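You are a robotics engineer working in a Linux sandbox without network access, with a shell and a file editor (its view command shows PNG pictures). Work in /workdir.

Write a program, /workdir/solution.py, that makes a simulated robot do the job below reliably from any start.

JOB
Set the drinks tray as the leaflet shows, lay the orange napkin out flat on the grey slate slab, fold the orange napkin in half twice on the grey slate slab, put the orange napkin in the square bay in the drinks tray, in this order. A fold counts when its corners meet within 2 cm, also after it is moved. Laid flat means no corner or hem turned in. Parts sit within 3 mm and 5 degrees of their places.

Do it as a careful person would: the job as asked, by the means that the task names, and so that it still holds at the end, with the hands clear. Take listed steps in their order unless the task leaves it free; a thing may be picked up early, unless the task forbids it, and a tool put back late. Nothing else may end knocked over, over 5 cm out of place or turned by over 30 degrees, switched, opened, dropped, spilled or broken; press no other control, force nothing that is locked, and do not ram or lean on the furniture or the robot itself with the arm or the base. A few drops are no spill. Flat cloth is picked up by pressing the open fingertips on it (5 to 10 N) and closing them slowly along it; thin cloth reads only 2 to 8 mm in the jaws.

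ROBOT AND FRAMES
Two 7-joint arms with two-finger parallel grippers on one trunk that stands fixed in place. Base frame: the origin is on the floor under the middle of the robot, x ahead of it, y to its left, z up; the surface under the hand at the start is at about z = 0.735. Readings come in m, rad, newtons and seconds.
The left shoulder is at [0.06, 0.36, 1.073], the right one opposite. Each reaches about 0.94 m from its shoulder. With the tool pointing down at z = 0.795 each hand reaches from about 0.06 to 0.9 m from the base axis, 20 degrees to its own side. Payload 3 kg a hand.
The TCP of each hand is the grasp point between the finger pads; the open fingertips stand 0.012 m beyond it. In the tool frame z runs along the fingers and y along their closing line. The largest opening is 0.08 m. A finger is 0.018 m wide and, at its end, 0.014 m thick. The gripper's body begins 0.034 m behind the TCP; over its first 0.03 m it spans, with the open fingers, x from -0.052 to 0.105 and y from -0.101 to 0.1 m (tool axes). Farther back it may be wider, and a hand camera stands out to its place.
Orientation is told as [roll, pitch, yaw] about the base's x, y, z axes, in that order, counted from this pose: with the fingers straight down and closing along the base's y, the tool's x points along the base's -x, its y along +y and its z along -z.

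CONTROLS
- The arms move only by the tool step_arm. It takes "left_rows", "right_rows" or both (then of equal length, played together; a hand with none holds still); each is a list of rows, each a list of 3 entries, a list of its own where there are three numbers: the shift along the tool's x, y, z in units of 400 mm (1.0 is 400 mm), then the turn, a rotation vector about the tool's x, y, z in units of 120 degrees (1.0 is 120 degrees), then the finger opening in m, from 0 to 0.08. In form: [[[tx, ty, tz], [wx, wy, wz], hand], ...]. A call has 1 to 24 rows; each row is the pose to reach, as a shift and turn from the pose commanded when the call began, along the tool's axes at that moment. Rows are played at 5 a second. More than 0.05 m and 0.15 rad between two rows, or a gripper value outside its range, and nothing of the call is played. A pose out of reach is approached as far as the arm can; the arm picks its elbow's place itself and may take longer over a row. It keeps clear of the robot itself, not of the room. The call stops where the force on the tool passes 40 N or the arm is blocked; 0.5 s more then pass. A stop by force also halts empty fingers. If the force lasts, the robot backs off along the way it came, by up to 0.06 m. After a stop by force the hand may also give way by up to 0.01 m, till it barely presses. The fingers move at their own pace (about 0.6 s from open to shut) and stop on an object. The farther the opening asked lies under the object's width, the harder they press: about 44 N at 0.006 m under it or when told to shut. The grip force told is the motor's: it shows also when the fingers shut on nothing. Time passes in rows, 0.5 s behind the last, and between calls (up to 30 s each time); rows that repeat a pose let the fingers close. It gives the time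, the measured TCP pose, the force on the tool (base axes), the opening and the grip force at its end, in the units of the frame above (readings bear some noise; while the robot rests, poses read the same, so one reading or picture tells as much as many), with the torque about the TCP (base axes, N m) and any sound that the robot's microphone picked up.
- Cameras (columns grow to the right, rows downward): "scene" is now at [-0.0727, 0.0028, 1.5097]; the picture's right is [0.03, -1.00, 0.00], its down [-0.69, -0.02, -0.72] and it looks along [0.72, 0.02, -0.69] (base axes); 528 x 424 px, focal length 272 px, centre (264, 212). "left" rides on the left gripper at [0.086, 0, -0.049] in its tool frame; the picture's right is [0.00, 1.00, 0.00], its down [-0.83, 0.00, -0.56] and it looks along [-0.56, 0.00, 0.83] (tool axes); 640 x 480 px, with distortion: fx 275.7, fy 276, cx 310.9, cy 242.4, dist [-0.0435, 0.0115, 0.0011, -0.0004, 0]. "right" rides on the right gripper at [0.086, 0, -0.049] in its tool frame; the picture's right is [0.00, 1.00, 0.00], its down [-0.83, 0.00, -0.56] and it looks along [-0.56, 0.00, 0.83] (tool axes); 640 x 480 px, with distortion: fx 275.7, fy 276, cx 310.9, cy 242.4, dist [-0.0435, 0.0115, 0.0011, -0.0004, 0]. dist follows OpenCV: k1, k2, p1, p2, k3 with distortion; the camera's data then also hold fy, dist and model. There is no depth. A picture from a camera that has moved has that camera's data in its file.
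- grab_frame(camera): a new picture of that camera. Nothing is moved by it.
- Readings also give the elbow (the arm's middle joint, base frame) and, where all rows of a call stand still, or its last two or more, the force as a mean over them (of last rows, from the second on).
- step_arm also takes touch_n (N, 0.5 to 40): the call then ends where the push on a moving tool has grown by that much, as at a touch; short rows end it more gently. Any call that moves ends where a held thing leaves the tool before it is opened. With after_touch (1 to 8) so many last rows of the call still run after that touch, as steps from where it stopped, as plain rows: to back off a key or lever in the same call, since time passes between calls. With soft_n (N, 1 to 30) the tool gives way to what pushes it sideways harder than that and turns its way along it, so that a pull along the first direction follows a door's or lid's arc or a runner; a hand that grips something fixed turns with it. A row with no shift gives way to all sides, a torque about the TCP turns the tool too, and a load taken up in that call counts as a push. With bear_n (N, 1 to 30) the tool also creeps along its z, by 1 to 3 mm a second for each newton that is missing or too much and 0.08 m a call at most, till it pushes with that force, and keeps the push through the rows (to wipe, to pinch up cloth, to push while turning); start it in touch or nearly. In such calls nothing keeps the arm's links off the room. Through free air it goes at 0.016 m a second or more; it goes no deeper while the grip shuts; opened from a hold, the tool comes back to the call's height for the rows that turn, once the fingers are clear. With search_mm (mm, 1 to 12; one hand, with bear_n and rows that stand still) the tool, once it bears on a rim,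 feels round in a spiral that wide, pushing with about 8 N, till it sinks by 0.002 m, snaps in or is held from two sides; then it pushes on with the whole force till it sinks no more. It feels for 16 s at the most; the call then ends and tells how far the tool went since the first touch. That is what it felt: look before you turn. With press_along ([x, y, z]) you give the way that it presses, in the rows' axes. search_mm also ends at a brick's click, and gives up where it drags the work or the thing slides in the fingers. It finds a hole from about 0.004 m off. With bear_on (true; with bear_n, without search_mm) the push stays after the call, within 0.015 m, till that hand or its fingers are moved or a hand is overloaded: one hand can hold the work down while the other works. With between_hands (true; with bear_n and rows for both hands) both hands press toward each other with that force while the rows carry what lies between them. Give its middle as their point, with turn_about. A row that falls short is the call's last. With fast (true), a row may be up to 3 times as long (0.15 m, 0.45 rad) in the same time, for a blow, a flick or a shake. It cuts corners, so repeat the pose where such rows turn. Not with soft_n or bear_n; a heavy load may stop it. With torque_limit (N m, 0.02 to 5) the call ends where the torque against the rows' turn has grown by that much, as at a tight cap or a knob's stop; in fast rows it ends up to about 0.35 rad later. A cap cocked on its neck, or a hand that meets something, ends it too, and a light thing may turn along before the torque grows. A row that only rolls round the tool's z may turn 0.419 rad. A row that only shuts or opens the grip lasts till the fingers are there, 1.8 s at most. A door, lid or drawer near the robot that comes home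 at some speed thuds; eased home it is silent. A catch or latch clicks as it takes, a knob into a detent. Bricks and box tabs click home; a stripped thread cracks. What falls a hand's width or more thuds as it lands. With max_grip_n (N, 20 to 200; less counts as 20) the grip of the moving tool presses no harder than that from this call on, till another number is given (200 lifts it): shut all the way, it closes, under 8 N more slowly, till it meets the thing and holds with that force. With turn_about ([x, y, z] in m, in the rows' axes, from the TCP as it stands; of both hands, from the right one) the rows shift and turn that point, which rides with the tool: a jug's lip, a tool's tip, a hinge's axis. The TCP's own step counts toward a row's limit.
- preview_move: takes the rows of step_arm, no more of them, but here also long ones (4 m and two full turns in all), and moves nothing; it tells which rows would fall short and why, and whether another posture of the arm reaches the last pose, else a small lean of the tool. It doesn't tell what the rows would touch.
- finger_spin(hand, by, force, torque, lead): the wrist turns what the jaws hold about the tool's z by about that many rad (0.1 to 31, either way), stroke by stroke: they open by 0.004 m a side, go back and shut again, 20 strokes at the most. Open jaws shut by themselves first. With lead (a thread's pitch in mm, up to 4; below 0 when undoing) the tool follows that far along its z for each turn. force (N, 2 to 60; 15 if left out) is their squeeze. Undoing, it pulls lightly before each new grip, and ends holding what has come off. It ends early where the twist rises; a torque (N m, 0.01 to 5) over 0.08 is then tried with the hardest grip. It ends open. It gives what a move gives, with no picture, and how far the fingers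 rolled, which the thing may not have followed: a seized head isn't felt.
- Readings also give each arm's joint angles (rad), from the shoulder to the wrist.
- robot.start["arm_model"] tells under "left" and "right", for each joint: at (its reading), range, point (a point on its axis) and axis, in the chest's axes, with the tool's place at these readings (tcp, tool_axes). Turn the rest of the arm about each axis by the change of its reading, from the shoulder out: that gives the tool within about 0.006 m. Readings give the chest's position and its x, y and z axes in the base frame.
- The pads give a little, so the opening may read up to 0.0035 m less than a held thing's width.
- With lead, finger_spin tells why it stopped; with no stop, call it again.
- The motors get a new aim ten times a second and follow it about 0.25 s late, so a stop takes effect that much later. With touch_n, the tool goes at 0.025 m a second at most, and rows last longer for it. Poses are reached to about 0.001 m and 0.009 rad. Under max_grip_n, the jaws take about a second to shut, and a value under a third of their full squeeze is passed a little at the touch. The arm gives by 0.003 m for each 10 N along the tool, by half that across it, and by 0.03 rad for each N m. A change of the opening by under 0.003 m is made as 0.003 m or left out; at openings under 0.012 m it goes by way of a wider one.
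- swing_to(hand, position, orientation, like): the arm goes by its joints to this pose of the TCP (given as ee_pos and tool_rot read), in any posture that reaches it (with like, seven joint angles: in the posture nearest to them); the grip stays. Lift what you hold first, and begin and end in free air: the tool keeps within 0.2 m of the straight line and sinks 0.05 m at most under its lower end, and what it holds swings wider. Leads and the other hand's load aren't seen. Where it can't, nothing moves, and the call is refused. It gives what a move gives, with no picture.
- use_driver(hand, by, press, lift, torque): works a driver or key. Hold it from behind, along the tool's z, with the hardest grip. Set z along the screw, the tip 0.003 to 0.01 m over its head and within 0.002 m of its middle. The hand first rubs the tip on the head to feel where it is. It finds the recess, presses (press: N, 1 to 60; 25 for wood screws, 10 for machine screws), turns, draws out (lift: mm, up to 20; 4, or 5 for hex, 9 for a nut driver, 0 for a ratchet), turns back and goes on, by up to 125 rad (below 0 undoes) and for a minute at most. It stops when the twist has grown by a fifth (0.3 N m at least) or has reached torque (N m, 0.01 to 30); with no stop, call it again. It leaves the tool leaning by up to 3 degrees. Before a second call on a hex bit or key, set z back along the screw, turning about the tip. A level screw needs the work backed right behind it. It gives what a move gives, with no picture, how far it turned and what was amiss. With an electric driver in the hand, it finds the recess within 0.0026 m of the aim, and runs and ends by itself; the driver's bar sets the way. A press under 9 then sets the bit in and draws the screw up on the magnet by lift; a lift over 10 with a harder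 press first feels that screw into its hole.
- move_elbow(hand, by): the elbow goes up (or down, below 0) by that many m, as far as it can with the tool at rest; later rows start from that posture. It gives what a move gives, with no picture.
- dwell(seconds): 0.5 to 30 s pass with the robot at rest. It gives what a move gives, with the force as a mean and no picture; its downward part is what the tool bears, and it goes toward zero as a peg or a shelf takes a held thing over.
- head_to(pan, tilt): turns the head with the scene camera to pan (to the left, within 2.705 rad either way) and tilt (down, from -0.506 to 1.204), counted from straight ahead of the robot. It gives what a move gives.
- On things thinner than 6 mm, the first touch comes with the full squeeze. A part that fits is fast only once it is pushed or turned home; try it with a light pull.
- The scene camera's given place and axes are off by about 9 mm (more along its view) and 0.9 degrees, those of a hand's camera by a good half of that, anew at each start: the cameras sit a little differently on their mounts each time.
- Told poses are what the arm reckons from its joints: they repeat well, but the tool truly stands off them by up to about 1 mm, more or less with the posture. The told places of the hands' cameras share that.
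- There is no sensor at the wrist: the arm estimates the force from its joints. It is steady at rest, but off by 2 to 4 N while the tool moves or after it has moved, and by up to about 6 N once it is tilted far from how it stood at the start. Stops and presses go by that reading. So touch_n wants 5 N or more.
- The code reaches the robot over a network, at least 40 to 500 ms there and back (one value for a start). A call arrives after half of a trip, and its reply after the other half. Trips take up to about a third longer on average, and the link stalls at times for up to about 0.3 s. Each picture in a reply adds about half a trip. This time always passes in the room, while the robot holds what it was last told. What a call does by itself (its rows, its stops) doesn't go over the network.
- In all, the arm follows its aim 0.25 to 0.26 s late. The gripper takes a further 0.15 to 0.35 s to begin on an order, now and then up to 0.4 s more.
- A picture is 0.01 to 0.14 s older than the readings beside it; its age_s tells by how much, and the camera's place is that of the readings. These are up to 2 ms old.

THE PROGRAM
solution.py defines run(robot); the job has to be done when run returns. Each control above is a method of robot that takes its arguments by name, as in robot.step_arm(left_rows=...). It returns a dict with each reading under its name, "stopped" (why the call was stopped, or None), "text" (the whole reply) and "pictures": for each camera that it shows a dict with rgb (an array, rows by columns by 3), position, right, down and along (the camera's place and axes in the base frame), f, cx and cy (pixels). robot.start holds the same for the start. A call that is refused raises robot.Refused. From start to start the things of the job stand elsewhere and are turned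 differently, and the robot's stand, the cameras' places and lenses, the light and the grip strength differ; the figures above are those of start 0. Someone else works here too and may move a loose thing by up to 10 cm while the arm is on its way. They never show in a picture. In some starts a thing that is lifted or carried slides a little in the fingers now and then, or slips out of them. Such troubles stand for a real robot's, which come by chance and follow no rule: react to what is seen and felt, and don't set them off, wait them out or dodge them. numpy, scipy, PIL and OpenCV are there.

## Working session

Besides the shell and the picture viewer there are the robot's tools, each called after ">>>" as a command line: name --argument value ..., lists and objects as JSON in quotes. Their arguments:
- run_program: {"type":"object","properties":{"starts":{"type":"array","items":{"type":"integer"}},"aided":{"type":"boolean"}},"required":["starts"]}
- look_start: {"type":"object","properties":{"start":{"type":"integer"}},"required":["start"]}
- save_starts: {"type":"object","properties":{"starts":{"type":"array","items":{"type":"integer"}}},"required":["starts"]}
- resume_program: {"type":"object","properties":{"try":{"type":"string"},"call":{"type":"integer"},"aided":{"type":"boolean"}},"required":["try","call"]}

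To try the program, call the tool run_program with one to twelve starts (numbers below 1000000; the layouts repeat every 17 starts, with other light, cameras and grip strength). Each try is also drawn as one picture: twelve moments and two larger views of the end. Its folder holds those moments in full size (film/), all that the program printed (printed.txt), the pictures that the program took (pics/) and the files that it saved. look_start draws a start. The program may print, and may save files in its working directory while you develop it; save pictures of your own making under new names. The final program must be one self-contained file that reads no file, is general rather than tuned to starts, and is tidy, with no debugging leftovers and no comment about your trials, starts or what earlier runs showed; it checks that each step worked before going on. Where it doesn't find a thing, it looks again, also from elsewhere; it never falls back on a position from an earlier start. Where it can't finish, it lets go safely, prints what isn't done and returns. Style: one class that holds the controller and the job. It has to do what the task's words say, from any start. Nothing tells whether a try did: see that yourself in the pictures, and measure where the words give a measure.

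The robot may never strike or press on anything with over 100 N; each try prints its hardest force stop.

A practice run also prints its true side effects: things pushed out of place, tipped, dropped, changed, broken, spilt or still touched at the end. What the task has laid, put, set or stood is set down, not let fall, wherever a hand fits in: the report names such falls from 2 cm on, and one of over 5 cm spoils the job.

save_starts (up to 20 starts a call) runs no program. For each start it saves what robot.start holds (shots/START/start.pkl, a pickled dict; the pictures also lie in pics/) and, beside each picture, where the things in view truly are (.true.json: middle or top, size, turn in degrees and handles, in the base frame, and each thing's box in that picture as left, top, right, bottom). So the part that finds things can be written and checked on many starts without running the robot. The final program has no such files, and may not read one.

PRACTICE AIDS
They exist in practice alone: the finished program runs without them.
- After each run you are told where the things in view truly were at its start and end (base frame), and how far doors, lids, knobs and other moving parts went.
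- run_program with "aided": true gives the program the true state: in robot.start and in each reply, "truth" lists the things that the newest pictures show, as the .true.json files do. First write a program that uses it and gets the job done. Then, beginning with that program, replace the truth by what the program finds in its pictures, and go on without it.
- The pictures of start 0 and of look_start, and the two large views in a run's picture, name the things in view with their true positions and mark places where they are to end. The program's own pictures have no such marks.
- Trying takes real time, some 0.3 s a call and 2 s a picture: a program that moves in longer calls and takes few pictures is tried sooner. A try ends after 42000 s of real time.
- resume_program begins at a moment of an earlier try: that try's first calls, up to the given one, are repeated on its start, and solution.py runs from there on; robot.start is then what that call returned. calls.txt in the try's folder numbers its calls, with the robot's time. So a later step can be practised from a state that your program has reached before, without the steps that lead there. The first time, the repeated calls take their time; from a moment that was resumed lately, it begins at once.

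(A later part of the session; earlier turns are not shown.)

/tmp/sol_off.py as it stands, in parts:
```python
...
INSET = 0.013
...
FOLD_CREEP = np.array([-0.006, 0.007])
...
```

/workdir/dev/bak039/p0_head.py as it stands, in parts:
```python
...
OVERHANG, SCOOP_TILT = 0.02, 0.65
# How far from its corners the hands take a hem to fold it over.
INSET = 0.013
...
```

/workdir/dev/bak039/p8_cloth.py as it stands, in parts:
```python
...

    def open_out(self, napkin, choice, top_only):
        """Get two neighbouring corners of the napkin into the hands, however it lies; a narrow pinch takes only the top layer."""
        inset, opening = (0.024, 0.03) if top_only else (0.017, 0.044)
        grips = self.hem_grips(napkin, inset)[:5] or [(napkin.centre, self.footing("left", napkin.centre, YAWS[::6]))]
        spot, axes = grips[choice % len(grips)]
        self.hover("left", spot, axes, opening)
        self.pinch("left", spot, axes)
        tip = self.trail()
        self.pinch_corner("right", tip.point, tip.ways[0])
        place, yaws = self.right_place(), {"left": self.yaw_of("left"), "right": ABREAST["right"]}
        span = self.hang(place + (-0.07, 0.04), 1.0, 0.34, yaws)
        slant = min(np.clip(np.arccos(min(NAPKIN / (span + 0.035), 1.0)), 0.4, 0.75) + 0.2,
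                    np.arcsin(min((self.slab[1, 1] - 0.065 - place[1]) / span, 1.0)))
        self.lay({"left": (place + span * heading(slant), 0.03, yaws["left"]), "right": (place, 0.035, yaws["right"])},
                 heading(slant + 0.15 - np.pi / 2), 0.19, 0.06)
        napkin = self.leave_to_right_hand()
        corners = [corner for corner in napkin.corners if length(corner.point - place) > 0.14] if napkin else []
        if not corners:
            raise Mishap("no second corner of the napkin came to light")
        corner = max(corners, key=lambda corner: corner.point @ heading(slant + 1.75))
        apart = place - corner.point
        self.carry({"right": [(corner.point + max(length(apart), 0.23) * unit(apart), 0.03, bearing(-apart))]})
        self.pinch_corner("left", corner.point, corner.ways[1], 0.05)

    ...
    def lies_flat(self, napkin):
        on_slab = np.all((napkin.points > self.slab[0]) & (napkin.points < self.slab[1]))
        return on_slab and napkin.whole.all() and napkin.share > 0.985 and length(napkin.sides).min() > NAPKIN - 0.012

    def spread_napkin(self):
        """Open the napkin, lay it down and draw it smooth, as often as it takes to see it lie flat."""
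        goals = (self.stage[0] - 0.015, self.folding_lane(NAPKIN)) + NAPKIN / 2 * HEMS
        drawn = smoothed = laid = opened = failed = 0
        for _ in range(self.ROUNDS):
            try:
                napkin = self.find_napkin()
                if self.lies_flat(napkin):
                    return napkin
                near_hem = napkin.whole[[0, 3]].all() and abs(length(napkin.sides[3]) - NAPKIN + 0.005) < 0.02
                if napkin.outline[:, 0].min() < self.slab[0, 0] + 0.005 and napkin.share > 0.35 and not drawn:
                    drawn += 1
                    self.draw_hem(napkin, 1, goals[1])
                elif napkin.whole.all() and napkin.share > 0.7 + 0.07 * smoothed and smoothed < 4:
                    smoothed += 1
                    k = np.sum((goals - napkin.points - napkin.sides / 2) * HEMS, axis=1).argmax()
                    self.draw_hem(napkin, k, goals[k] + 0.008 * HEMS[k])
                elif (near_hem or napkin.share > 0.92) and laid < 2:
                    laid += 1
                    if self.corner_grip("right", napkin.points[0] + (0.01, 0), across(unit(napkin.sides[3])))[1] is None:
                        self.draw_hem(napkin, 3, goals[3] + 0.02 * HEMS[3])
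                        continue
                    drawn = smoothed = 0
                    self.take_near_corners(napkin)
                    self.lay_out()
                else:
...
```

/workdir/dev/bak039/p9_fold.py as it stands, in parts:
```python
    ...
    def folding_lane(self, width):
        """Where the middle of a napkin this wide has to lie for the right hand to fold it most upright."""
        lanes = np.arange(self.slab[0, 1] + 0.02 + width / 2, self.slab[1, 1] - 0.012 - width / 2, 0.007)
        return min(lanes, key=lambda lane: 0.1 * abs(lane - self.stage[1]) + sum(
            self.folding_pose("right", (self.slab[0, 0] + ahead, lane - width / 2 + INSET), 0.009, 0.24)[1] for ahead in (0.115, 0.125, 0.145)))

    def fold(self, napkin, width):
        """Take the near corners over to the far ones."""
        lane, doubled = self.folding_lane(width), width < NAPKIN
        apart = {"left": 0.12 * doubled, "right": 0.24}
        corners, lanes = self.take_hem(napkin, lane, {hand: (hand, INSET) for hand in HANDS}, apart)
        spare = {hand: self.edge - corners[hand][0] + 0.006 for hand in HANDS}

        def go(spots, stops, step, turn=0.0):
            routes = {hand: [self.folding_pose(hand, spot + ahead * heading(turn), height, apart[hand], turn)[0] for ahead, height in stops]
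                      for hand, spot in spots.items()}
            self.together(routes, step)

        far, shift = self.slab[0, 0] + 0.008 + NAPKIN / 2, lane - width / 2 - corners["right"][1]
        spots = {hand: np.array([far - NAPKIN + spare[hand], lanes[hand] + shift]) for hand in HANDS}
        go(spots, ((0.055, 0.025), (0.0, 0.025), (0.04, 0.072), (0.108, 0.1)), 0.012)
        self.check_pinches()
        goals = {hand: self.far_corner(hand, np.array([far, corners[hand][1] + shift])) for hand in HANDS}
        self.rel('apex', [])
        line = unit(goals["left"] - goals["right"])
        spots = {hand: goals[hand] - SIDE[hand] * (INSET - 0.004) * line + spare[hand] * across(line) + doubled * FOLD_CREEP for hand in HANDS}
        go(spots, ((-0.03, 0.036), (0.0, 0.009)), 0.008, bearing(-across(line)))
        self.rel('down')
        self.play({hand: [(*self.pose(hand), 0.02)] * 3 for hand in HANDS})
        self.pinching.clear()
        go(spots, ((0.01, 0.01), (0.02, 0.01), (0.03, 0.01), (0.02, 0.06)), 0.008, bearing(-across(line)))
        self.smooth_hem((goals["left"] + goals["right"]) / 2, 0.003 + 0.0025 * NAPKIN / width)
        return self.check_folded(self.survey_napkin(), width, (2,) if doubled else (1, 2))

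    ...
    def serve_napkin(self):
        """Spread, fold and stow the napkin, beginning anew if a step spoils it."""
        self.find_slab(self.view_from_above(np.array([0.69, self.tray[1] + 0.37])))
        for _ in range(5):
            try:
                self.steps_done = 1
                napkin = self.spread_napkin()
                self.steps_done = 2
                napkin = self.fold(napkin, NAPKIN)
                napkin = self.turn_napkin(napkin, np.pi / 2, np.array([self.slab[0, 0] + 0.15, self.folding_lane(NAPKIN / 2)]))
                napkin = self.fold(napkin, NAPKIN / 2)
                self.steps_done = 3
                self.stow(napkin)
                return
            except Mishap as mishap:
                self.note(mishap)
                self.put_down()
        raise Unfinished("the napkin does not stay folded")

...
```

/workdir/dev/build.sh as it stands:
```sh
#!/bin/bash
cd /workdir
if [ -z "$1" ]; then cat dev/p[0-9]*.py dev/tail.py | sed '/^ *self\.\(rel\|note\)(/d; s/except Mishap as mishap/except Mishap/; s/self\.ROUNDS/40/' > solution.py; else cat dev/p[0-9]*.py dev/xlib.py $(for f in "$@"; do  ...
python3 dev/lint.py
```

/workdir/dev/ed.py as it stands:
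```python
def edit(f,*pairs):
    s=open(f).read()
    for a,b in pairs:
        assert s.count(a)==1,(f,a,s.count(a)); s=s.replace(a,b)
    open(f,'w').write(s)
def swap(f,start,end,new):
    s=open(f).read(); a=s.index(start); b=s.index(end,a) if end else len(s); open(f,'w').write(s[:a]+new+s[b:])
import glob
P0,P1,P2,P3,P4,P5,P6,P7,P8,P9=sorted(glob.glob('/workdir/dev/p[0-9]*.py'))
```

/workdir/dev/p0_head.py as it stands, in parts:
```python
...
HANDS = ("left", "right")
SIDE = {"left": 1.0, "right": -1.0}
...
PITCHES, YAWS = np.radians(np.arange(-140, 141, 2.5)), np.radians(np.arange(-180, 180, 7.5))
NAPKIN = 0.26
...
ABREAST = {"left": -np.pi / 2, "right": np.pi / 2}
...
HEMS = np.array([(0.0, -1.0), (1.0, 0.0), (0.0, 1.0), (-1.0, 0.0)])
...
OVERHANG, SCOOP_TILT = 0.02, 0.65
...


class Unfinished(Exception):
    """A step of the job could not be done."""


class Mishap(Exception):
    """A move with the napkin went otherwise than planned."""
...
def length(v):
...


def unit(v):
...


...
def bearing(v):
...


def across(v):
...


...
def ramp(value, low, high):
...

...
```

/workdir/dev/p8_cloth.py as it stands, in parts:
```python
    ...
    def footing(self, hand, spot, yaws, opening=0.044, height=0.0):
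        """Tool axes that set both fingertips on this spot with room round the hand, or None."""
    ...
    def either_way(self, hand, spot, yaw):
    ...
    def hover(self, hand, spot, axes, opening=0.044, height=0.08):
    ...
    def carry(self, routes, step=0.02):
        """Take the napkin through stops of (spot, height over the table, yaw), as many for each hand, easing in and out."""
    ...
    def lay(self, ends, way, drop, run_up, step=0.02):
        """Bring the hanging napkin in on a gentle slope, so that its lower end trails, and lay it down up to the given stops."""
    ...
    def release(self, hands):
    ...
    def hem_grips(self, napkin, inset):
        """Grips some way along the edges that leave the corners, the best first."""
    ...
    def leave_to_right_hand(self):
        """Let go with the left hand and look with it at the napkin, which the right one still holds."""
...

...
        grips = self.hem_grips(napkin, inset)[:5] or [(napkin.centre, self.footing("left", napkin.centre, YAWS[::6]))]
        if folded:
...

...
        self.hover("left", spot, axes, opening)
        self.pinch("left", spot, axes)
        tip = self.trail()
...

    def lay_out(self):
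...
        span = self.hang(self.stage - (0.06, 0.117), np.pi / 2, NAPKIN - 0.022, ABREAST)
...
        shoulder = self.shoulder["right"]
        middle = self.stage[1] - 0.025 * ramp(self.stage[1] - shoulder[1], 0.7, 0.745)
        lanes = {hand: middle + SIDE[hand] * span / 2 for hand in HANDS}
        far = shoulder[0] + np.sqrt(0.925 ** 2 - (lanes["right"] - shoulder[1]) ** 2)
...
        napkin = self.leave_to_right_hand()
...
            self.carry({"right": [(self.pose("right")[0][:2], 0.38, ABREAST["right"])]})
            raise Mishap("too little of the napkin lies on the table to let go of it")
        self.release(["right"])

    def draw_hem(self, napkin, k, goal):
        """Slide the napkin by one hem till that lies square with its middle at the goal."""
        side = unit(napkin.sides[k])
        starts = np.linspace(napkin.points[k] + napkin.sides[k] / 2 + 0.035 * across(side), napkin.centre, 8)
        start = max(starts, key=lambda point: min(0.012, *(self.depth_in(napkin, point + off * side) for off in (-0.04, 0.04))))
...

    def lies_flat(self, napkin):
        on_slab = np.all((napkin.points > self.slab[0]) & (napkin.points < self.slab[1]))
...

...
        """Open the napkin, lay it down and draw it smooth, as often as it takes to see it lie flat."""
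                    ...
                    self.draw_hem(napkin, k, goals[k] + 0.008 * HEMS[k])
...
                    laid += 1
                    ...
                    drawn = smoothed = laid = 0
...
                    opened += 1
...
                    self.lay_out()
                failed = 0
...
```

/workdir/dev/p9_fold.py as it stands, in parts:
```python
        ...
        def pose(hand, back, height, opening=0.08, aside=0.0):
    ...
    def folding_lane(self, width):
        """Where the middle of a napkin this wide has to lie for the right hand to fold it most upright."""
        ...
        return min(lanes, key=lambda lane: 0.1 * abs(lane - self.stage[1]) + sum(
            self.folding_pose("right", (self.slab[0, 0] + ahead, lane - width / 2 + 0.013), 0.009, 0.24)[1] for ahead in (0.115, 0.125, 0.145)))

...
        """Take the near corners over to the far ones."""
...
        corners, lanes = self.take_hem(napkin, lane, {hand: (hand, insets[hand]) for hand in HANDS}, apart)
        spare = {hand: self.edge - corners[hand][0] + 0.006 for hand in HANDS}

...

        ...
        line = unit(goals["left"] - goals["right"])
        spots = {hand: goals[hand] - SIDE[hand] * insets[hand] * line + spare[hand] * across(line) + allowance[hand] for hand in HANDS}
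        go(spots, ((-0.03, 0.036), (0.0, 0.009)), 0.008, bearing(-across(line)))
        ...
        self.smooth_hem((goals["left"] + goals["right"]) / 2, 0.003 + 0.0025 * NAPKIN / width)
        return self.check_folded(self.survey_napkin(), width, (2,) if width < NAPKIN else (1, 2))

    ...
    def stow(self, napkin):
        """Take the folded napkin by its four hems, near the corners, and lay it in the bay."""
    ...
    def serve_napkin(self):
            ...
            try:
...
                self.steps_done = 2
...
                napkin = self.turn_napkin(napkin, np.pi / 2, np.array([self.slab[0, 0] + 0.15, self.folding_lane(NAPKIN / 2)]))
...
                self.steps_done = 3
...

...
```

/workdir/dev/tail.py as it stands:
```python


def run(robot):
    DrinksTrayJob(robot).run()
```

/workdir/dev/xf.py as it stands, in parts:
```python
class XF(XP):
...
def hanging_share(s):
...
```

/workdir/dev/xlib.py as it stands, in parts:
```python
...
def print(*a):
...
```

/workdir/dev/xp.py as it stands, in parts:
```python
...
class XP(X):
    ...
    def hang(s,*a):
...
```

```bash
cd /workdir && mkdir -p dev/bak039 && cp dev/p[0-9]*.py dev/bak039/ && python3 - <<'EOF'
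exec(open('dev/ed.py').read())
edit(P8,('''        return on_slab and napkin.whole.all() and napkin.share > 0.985 and length(napkin.sides).min() > NAPKIN - 0.012
''','''        shortfall = NAPKIN - length(napkin.sides).min() + 0.008 * np.sum(~napkin.whole)
        return on_slab and napkin.share > 0.985 and shortfall < 0.012
'''))
swap(P8,'    def lay_out(','    def draw_hem(','''    def lay_out(self):
        """Hang the napkin from two corners and lay it down, if it hangs open with those over the table's edge, where they uncurl."""
        span = self.hang(self.stage - (0.06, 0.117), np.pi / 2, NAPKIN - 0.022, ABREAST)
        hangs_open = any(self.hanging_share() > 0.56 for _ in range(4))
        shoulder = self.shoulder["right"]
        middle = self.stage[1] - 0.025 * ramp(self.stage[1] - shoulder[1], 0.7, 0.745)
        lanes = {hand: middle + SIDE[hand] * span / 2 for hand in HANDS}
        far = shoulder[0] + np.sqrt(0.925 ** 2 - (lanes["right"] - shoulder[1]) ** 2)
        near, height, drop = (np.clip(far - 0.3, self.edge - 0.055, self.edge - 0.045), 0.012, 0.255) if hangs_open else (self.edge + 0.06, 0.035, 0.21)
        self.lay({hand: (np.array([near, lanes[hand]]), height, ABREAST[hand]) for hand in HANDS}, HEMS[3], drop, min(far - near - drop, 0.1))
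        napkin = self.leave_to_right_hand()
        if hangs_open and (not napkin or napkin.share < 0.42):
            self.carry({"right": [(self.pose("right")[0][:2], 0.38, ABREAST["right"])]})
            raise Mishap("too little of the napkin lies on the table to let go of it")
        self.release(["right"])

''')
edit(P8,('''    def open_out(self, napkin, choice, top_only):
        """Get two neighbouring corners of the napkin into the hands, however it lies; a narrow pinch takes only the top layer."""
        inset, opening = (0.024, 0.03) if top_only else (0.017, 0.044)
        grips = self.hem_grips(napkin, inset)[:5] or [(napkin.centre, self.footing("left", napkin.centre, YAWS[::6]))]
        spot, axes = grips[choice % len(grips)]
        self.hover("left", spot, axes, opening)
''','''    def first_grip(self, napkin, choice, top_only, folded):
        """Spot, axes and opening for picking the napkin up; a narrow pinch takes only the top layer."""
        inset, opening = (0.024, 0.032) if top_only or folded else (0.017, 0.044)
        grips = self.hem_grips(napkin, inset)[:5] or [(napkin.centre, self.footing("left", napkin.centre, YAWS[::6]))]
        if folded:
            side = unit(napkin.sides[1])
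            spot = napkin.points[2] - 0.06 * side + (inset + 0.004) * across(side)
            grips = [(spot, self.footing("left", spot, self.either_way("left", spot, bearing(side))))]
        return *grips[choice % len(grips)], opening

    def open_out(self, spot, axes, opening):
        """Pick the napkin up here, and go on till two neighbouring corners of it are in the hands."""
        self.hover("left", spot, axes, opening)
'''),
('''                    opened += 1
                    self.open_out(napkin, (opened - 1) * (napkin.share > 0.7) + failed // 2, failed % 2)
''','''                    grip = self.first_grip(napkin, opened * (napkin.share > 0.7) + failed // 2, failed % 2, folded and not opened)
                    opened += 1
                    self.open_out(*grip)
'''),
("def spread_napkin(self):","def spread_napkin(self, folded):"),
("elif (near_hem or napkin.share > 0.92) and laid < 2:","elif (near_hem and (opened or not folded) or napkin.share > 0.92) and laid < 2:"))
edit(P9,('''                self.steps_done = 1
                napkin = self.spread_napkin()
''','''                folded, self.steps_done = self.steps_done > 1, 1
                napkin = self.spread_napkin(folded)
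'''),
("napkin = self.fold(napkin, NAPKIN)","napkin = self.fold(napkin, **FIRST_FOLD)"),
("napkin = self.fold(napkin, NAPKIN / 2)","napkin = self.fold(napkin, **SECOND_FOLD)"),
("def fold(self, napkin, width):","def fold(self, napkin, width, insets, apart, allowance):"),
('''        lane, doubled = self.folding_lane(width), width < NAPKIN
        apart = {"left": 0.12 * doubled, "right": 0.24}
''','''        lane = self.folding_lane(width)
'''),
("{hand: (hand, INSET) for hand in HANDS}","{hand: (hand, insets[hand]) for hand in HANDS}"),
("(INSET - 0.004) * line + spare[hand] * across(line) + doubled * FOLD_CREEP","insets[hand] * line + spare[hand] * across(line) + allowance[hand]"),
("(2,) if doubled else (1, 2)","(2,) if width < NAPKIN else (1, 2)"),
("lane - width / 2 + INSET)","lane - width / 2 + 0.013)"))
swap(P0,"# How far from its corners the hands take","\n\nclass Unfinished",'''# For each fold: the hem's length and, for each hand, how far from the corner it grips, how far it
# leans away from the other, and how far off it puts the hem down to allow for the way that settles.
FIRST_FOLD = dict(width=NAPKIN, insets={"left": 0.013, "right": 0.03}, apart={"left": 0.0, "right": 0.24},
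                  allowance={"left": (0.0045, 0.003), "right": (0.001, -0.004)})
SECOND_FOLD = dict(width=NAPKIN / 2, insets={"left": 0.013, "right": 0.013}, apart={"left": 0.12, "right": 0.24},
                   allowance={"left": (-0.0035, 0.006), "right": (-0.0035, -0.002)})
''')
EOF
grep -n INSET dev/p*.py dev/x{lib,p,f,17,11}.py; sed -i 's/ROUNDS=16/ROUNDS=24/' dev/xp.py
cat > dev/x18.py <<'EOF'
class XT(XF):
    def survey_napkin(s):
        s.t1=getattr(s,'t1',s.state['time_s'])
        if s.state['time_s']-s.t1>1500: raise Unfinished('time')
        return super().survey_napkin()
@guarded
def run(robot):
    XT(robot).run(); print('END')
EOF
dev/build.sh xp.py xf.py x18.py && dev/smoke.sh 2>/dev/null | head -12; cat dev/t_room.py | head -30
```

```text
ok 50 calls 219 s
ok 288 calls 774 s
      5 MISHAP the hands do not get hold of the napkin's hem ['f', 'fold', 'take_hem'
     15 MISHAP the napkin's hem does not lie along the table's edge ['slide_out'
exec(open('/workdir/dev/ik.py').read()); exec(open('/workdir/dev/lay.py').read())
def scene(k):
    j=job(); t=LAY[k][0]; j.tray=np.array([*t['centre'][:2],np.radians(t['yaw'])]); y={6:.363,2:.263,7:.263,12:.213,13:.213}.get(k,.313)
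    j.slab=np.array([[.54,y-.1675],[.9,y+.1675]]); j.parts=[j.part(kind,at(j.on_tray(np.array(s)),TRAY_FLOOR)) for kind in SEATS for s in SEATS[kind]]
    end=j.on_tray(TRAY_HALF*np.array([(1,1),(1,-1),(-1,1),(-1,-1)]))[:,1].max(); j.stage=np.array([.72,(max(end+.02,j.slab[0,1])+j.slab[1,1])/2])
    b=j.grid((j.slab[0,0],j.slab[1,1]+0.028),j.slab[1]+(0.05,0.2),0.015).reshape(-1,2); j.heap=np.concatenate([at(b,TABLE+0.01),at(b,TABLE+0.03),at(b+(0,0.07),TABLE+0.05)])
    return j
def need(j,h,spot,ap,O):
    T=np.arange(0,0.9,0.04); P,A=map(np.array,zip(*(j.tip_pose(h,spot,0.009+0.015*t,t,ap) for t in T)))
    P[:,2]=np.maximum(P[:,2],TABLE+0.0051-(A[:,2]@HAND_CORNERS.T).min(1)); ok=(j.spare_reach(h,P,A)>0.003)&(j.clearance(h,P,A,0.02,O)>0.005)
    return '%2d'%round(T[ok.argmax()]*100) if ok.any() else '--'
if __name__=='__main__' and len(sys.argv)<2:
  for k in (0,1,2,5,6,8,9,12):
    j=scene(k); O=j.obstacles()
    print(k,round(j.stage[1]-j.slab[:,1].mean(),3),' | '.join(' '.join(need(j,'right',np.array([.655,y]),a,O)+'/'+need(j,'right',np.array([.685,y]),a,O) for a in (0,.12,.24,.35)) for y in j.slab[:,1].mean()-.117+np.array([-.025,0,.027,.08])))
  for h,ys in (('left',(.21,.33,.5)),('right',(.1,.2,.28))):
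    for y in ys:
        for a in (0,.2,.35):
            q=EDGE_POSTURES[h][1]; e=[]
            for x,z in ((.49,.15),(.5,0),(.54,0),(.51,0)): q,r=ik(h,*J.tip_pose(h,(x,y),z,.65,a),np.array(q)); e.append(r)
            print(h,y,a,np.round(q,1),round(max(e)*1e3,1),end=' ;')
        print()
  print(np.round(AM['left']['range'],2).tolist())
```

```bash
cd /workdir && python3 - <<'EOF'
exec(open('dev/ed.py').read())
edit('dev/x18.py',("    def survey_napkin(s):","""    def stow(s,n):
        if int(s.robot.start['left_ee_pos'][0]*1e4)%3==0 and not hasattr(s,'forced'):
            s.forced=1; raise Mishap('forced redo')
        return super().stow(n)
    def survey_napkin(s):"""))
EOF
dev/build.sh xp.py xf.py x18.py
```

```text
(no output)
```

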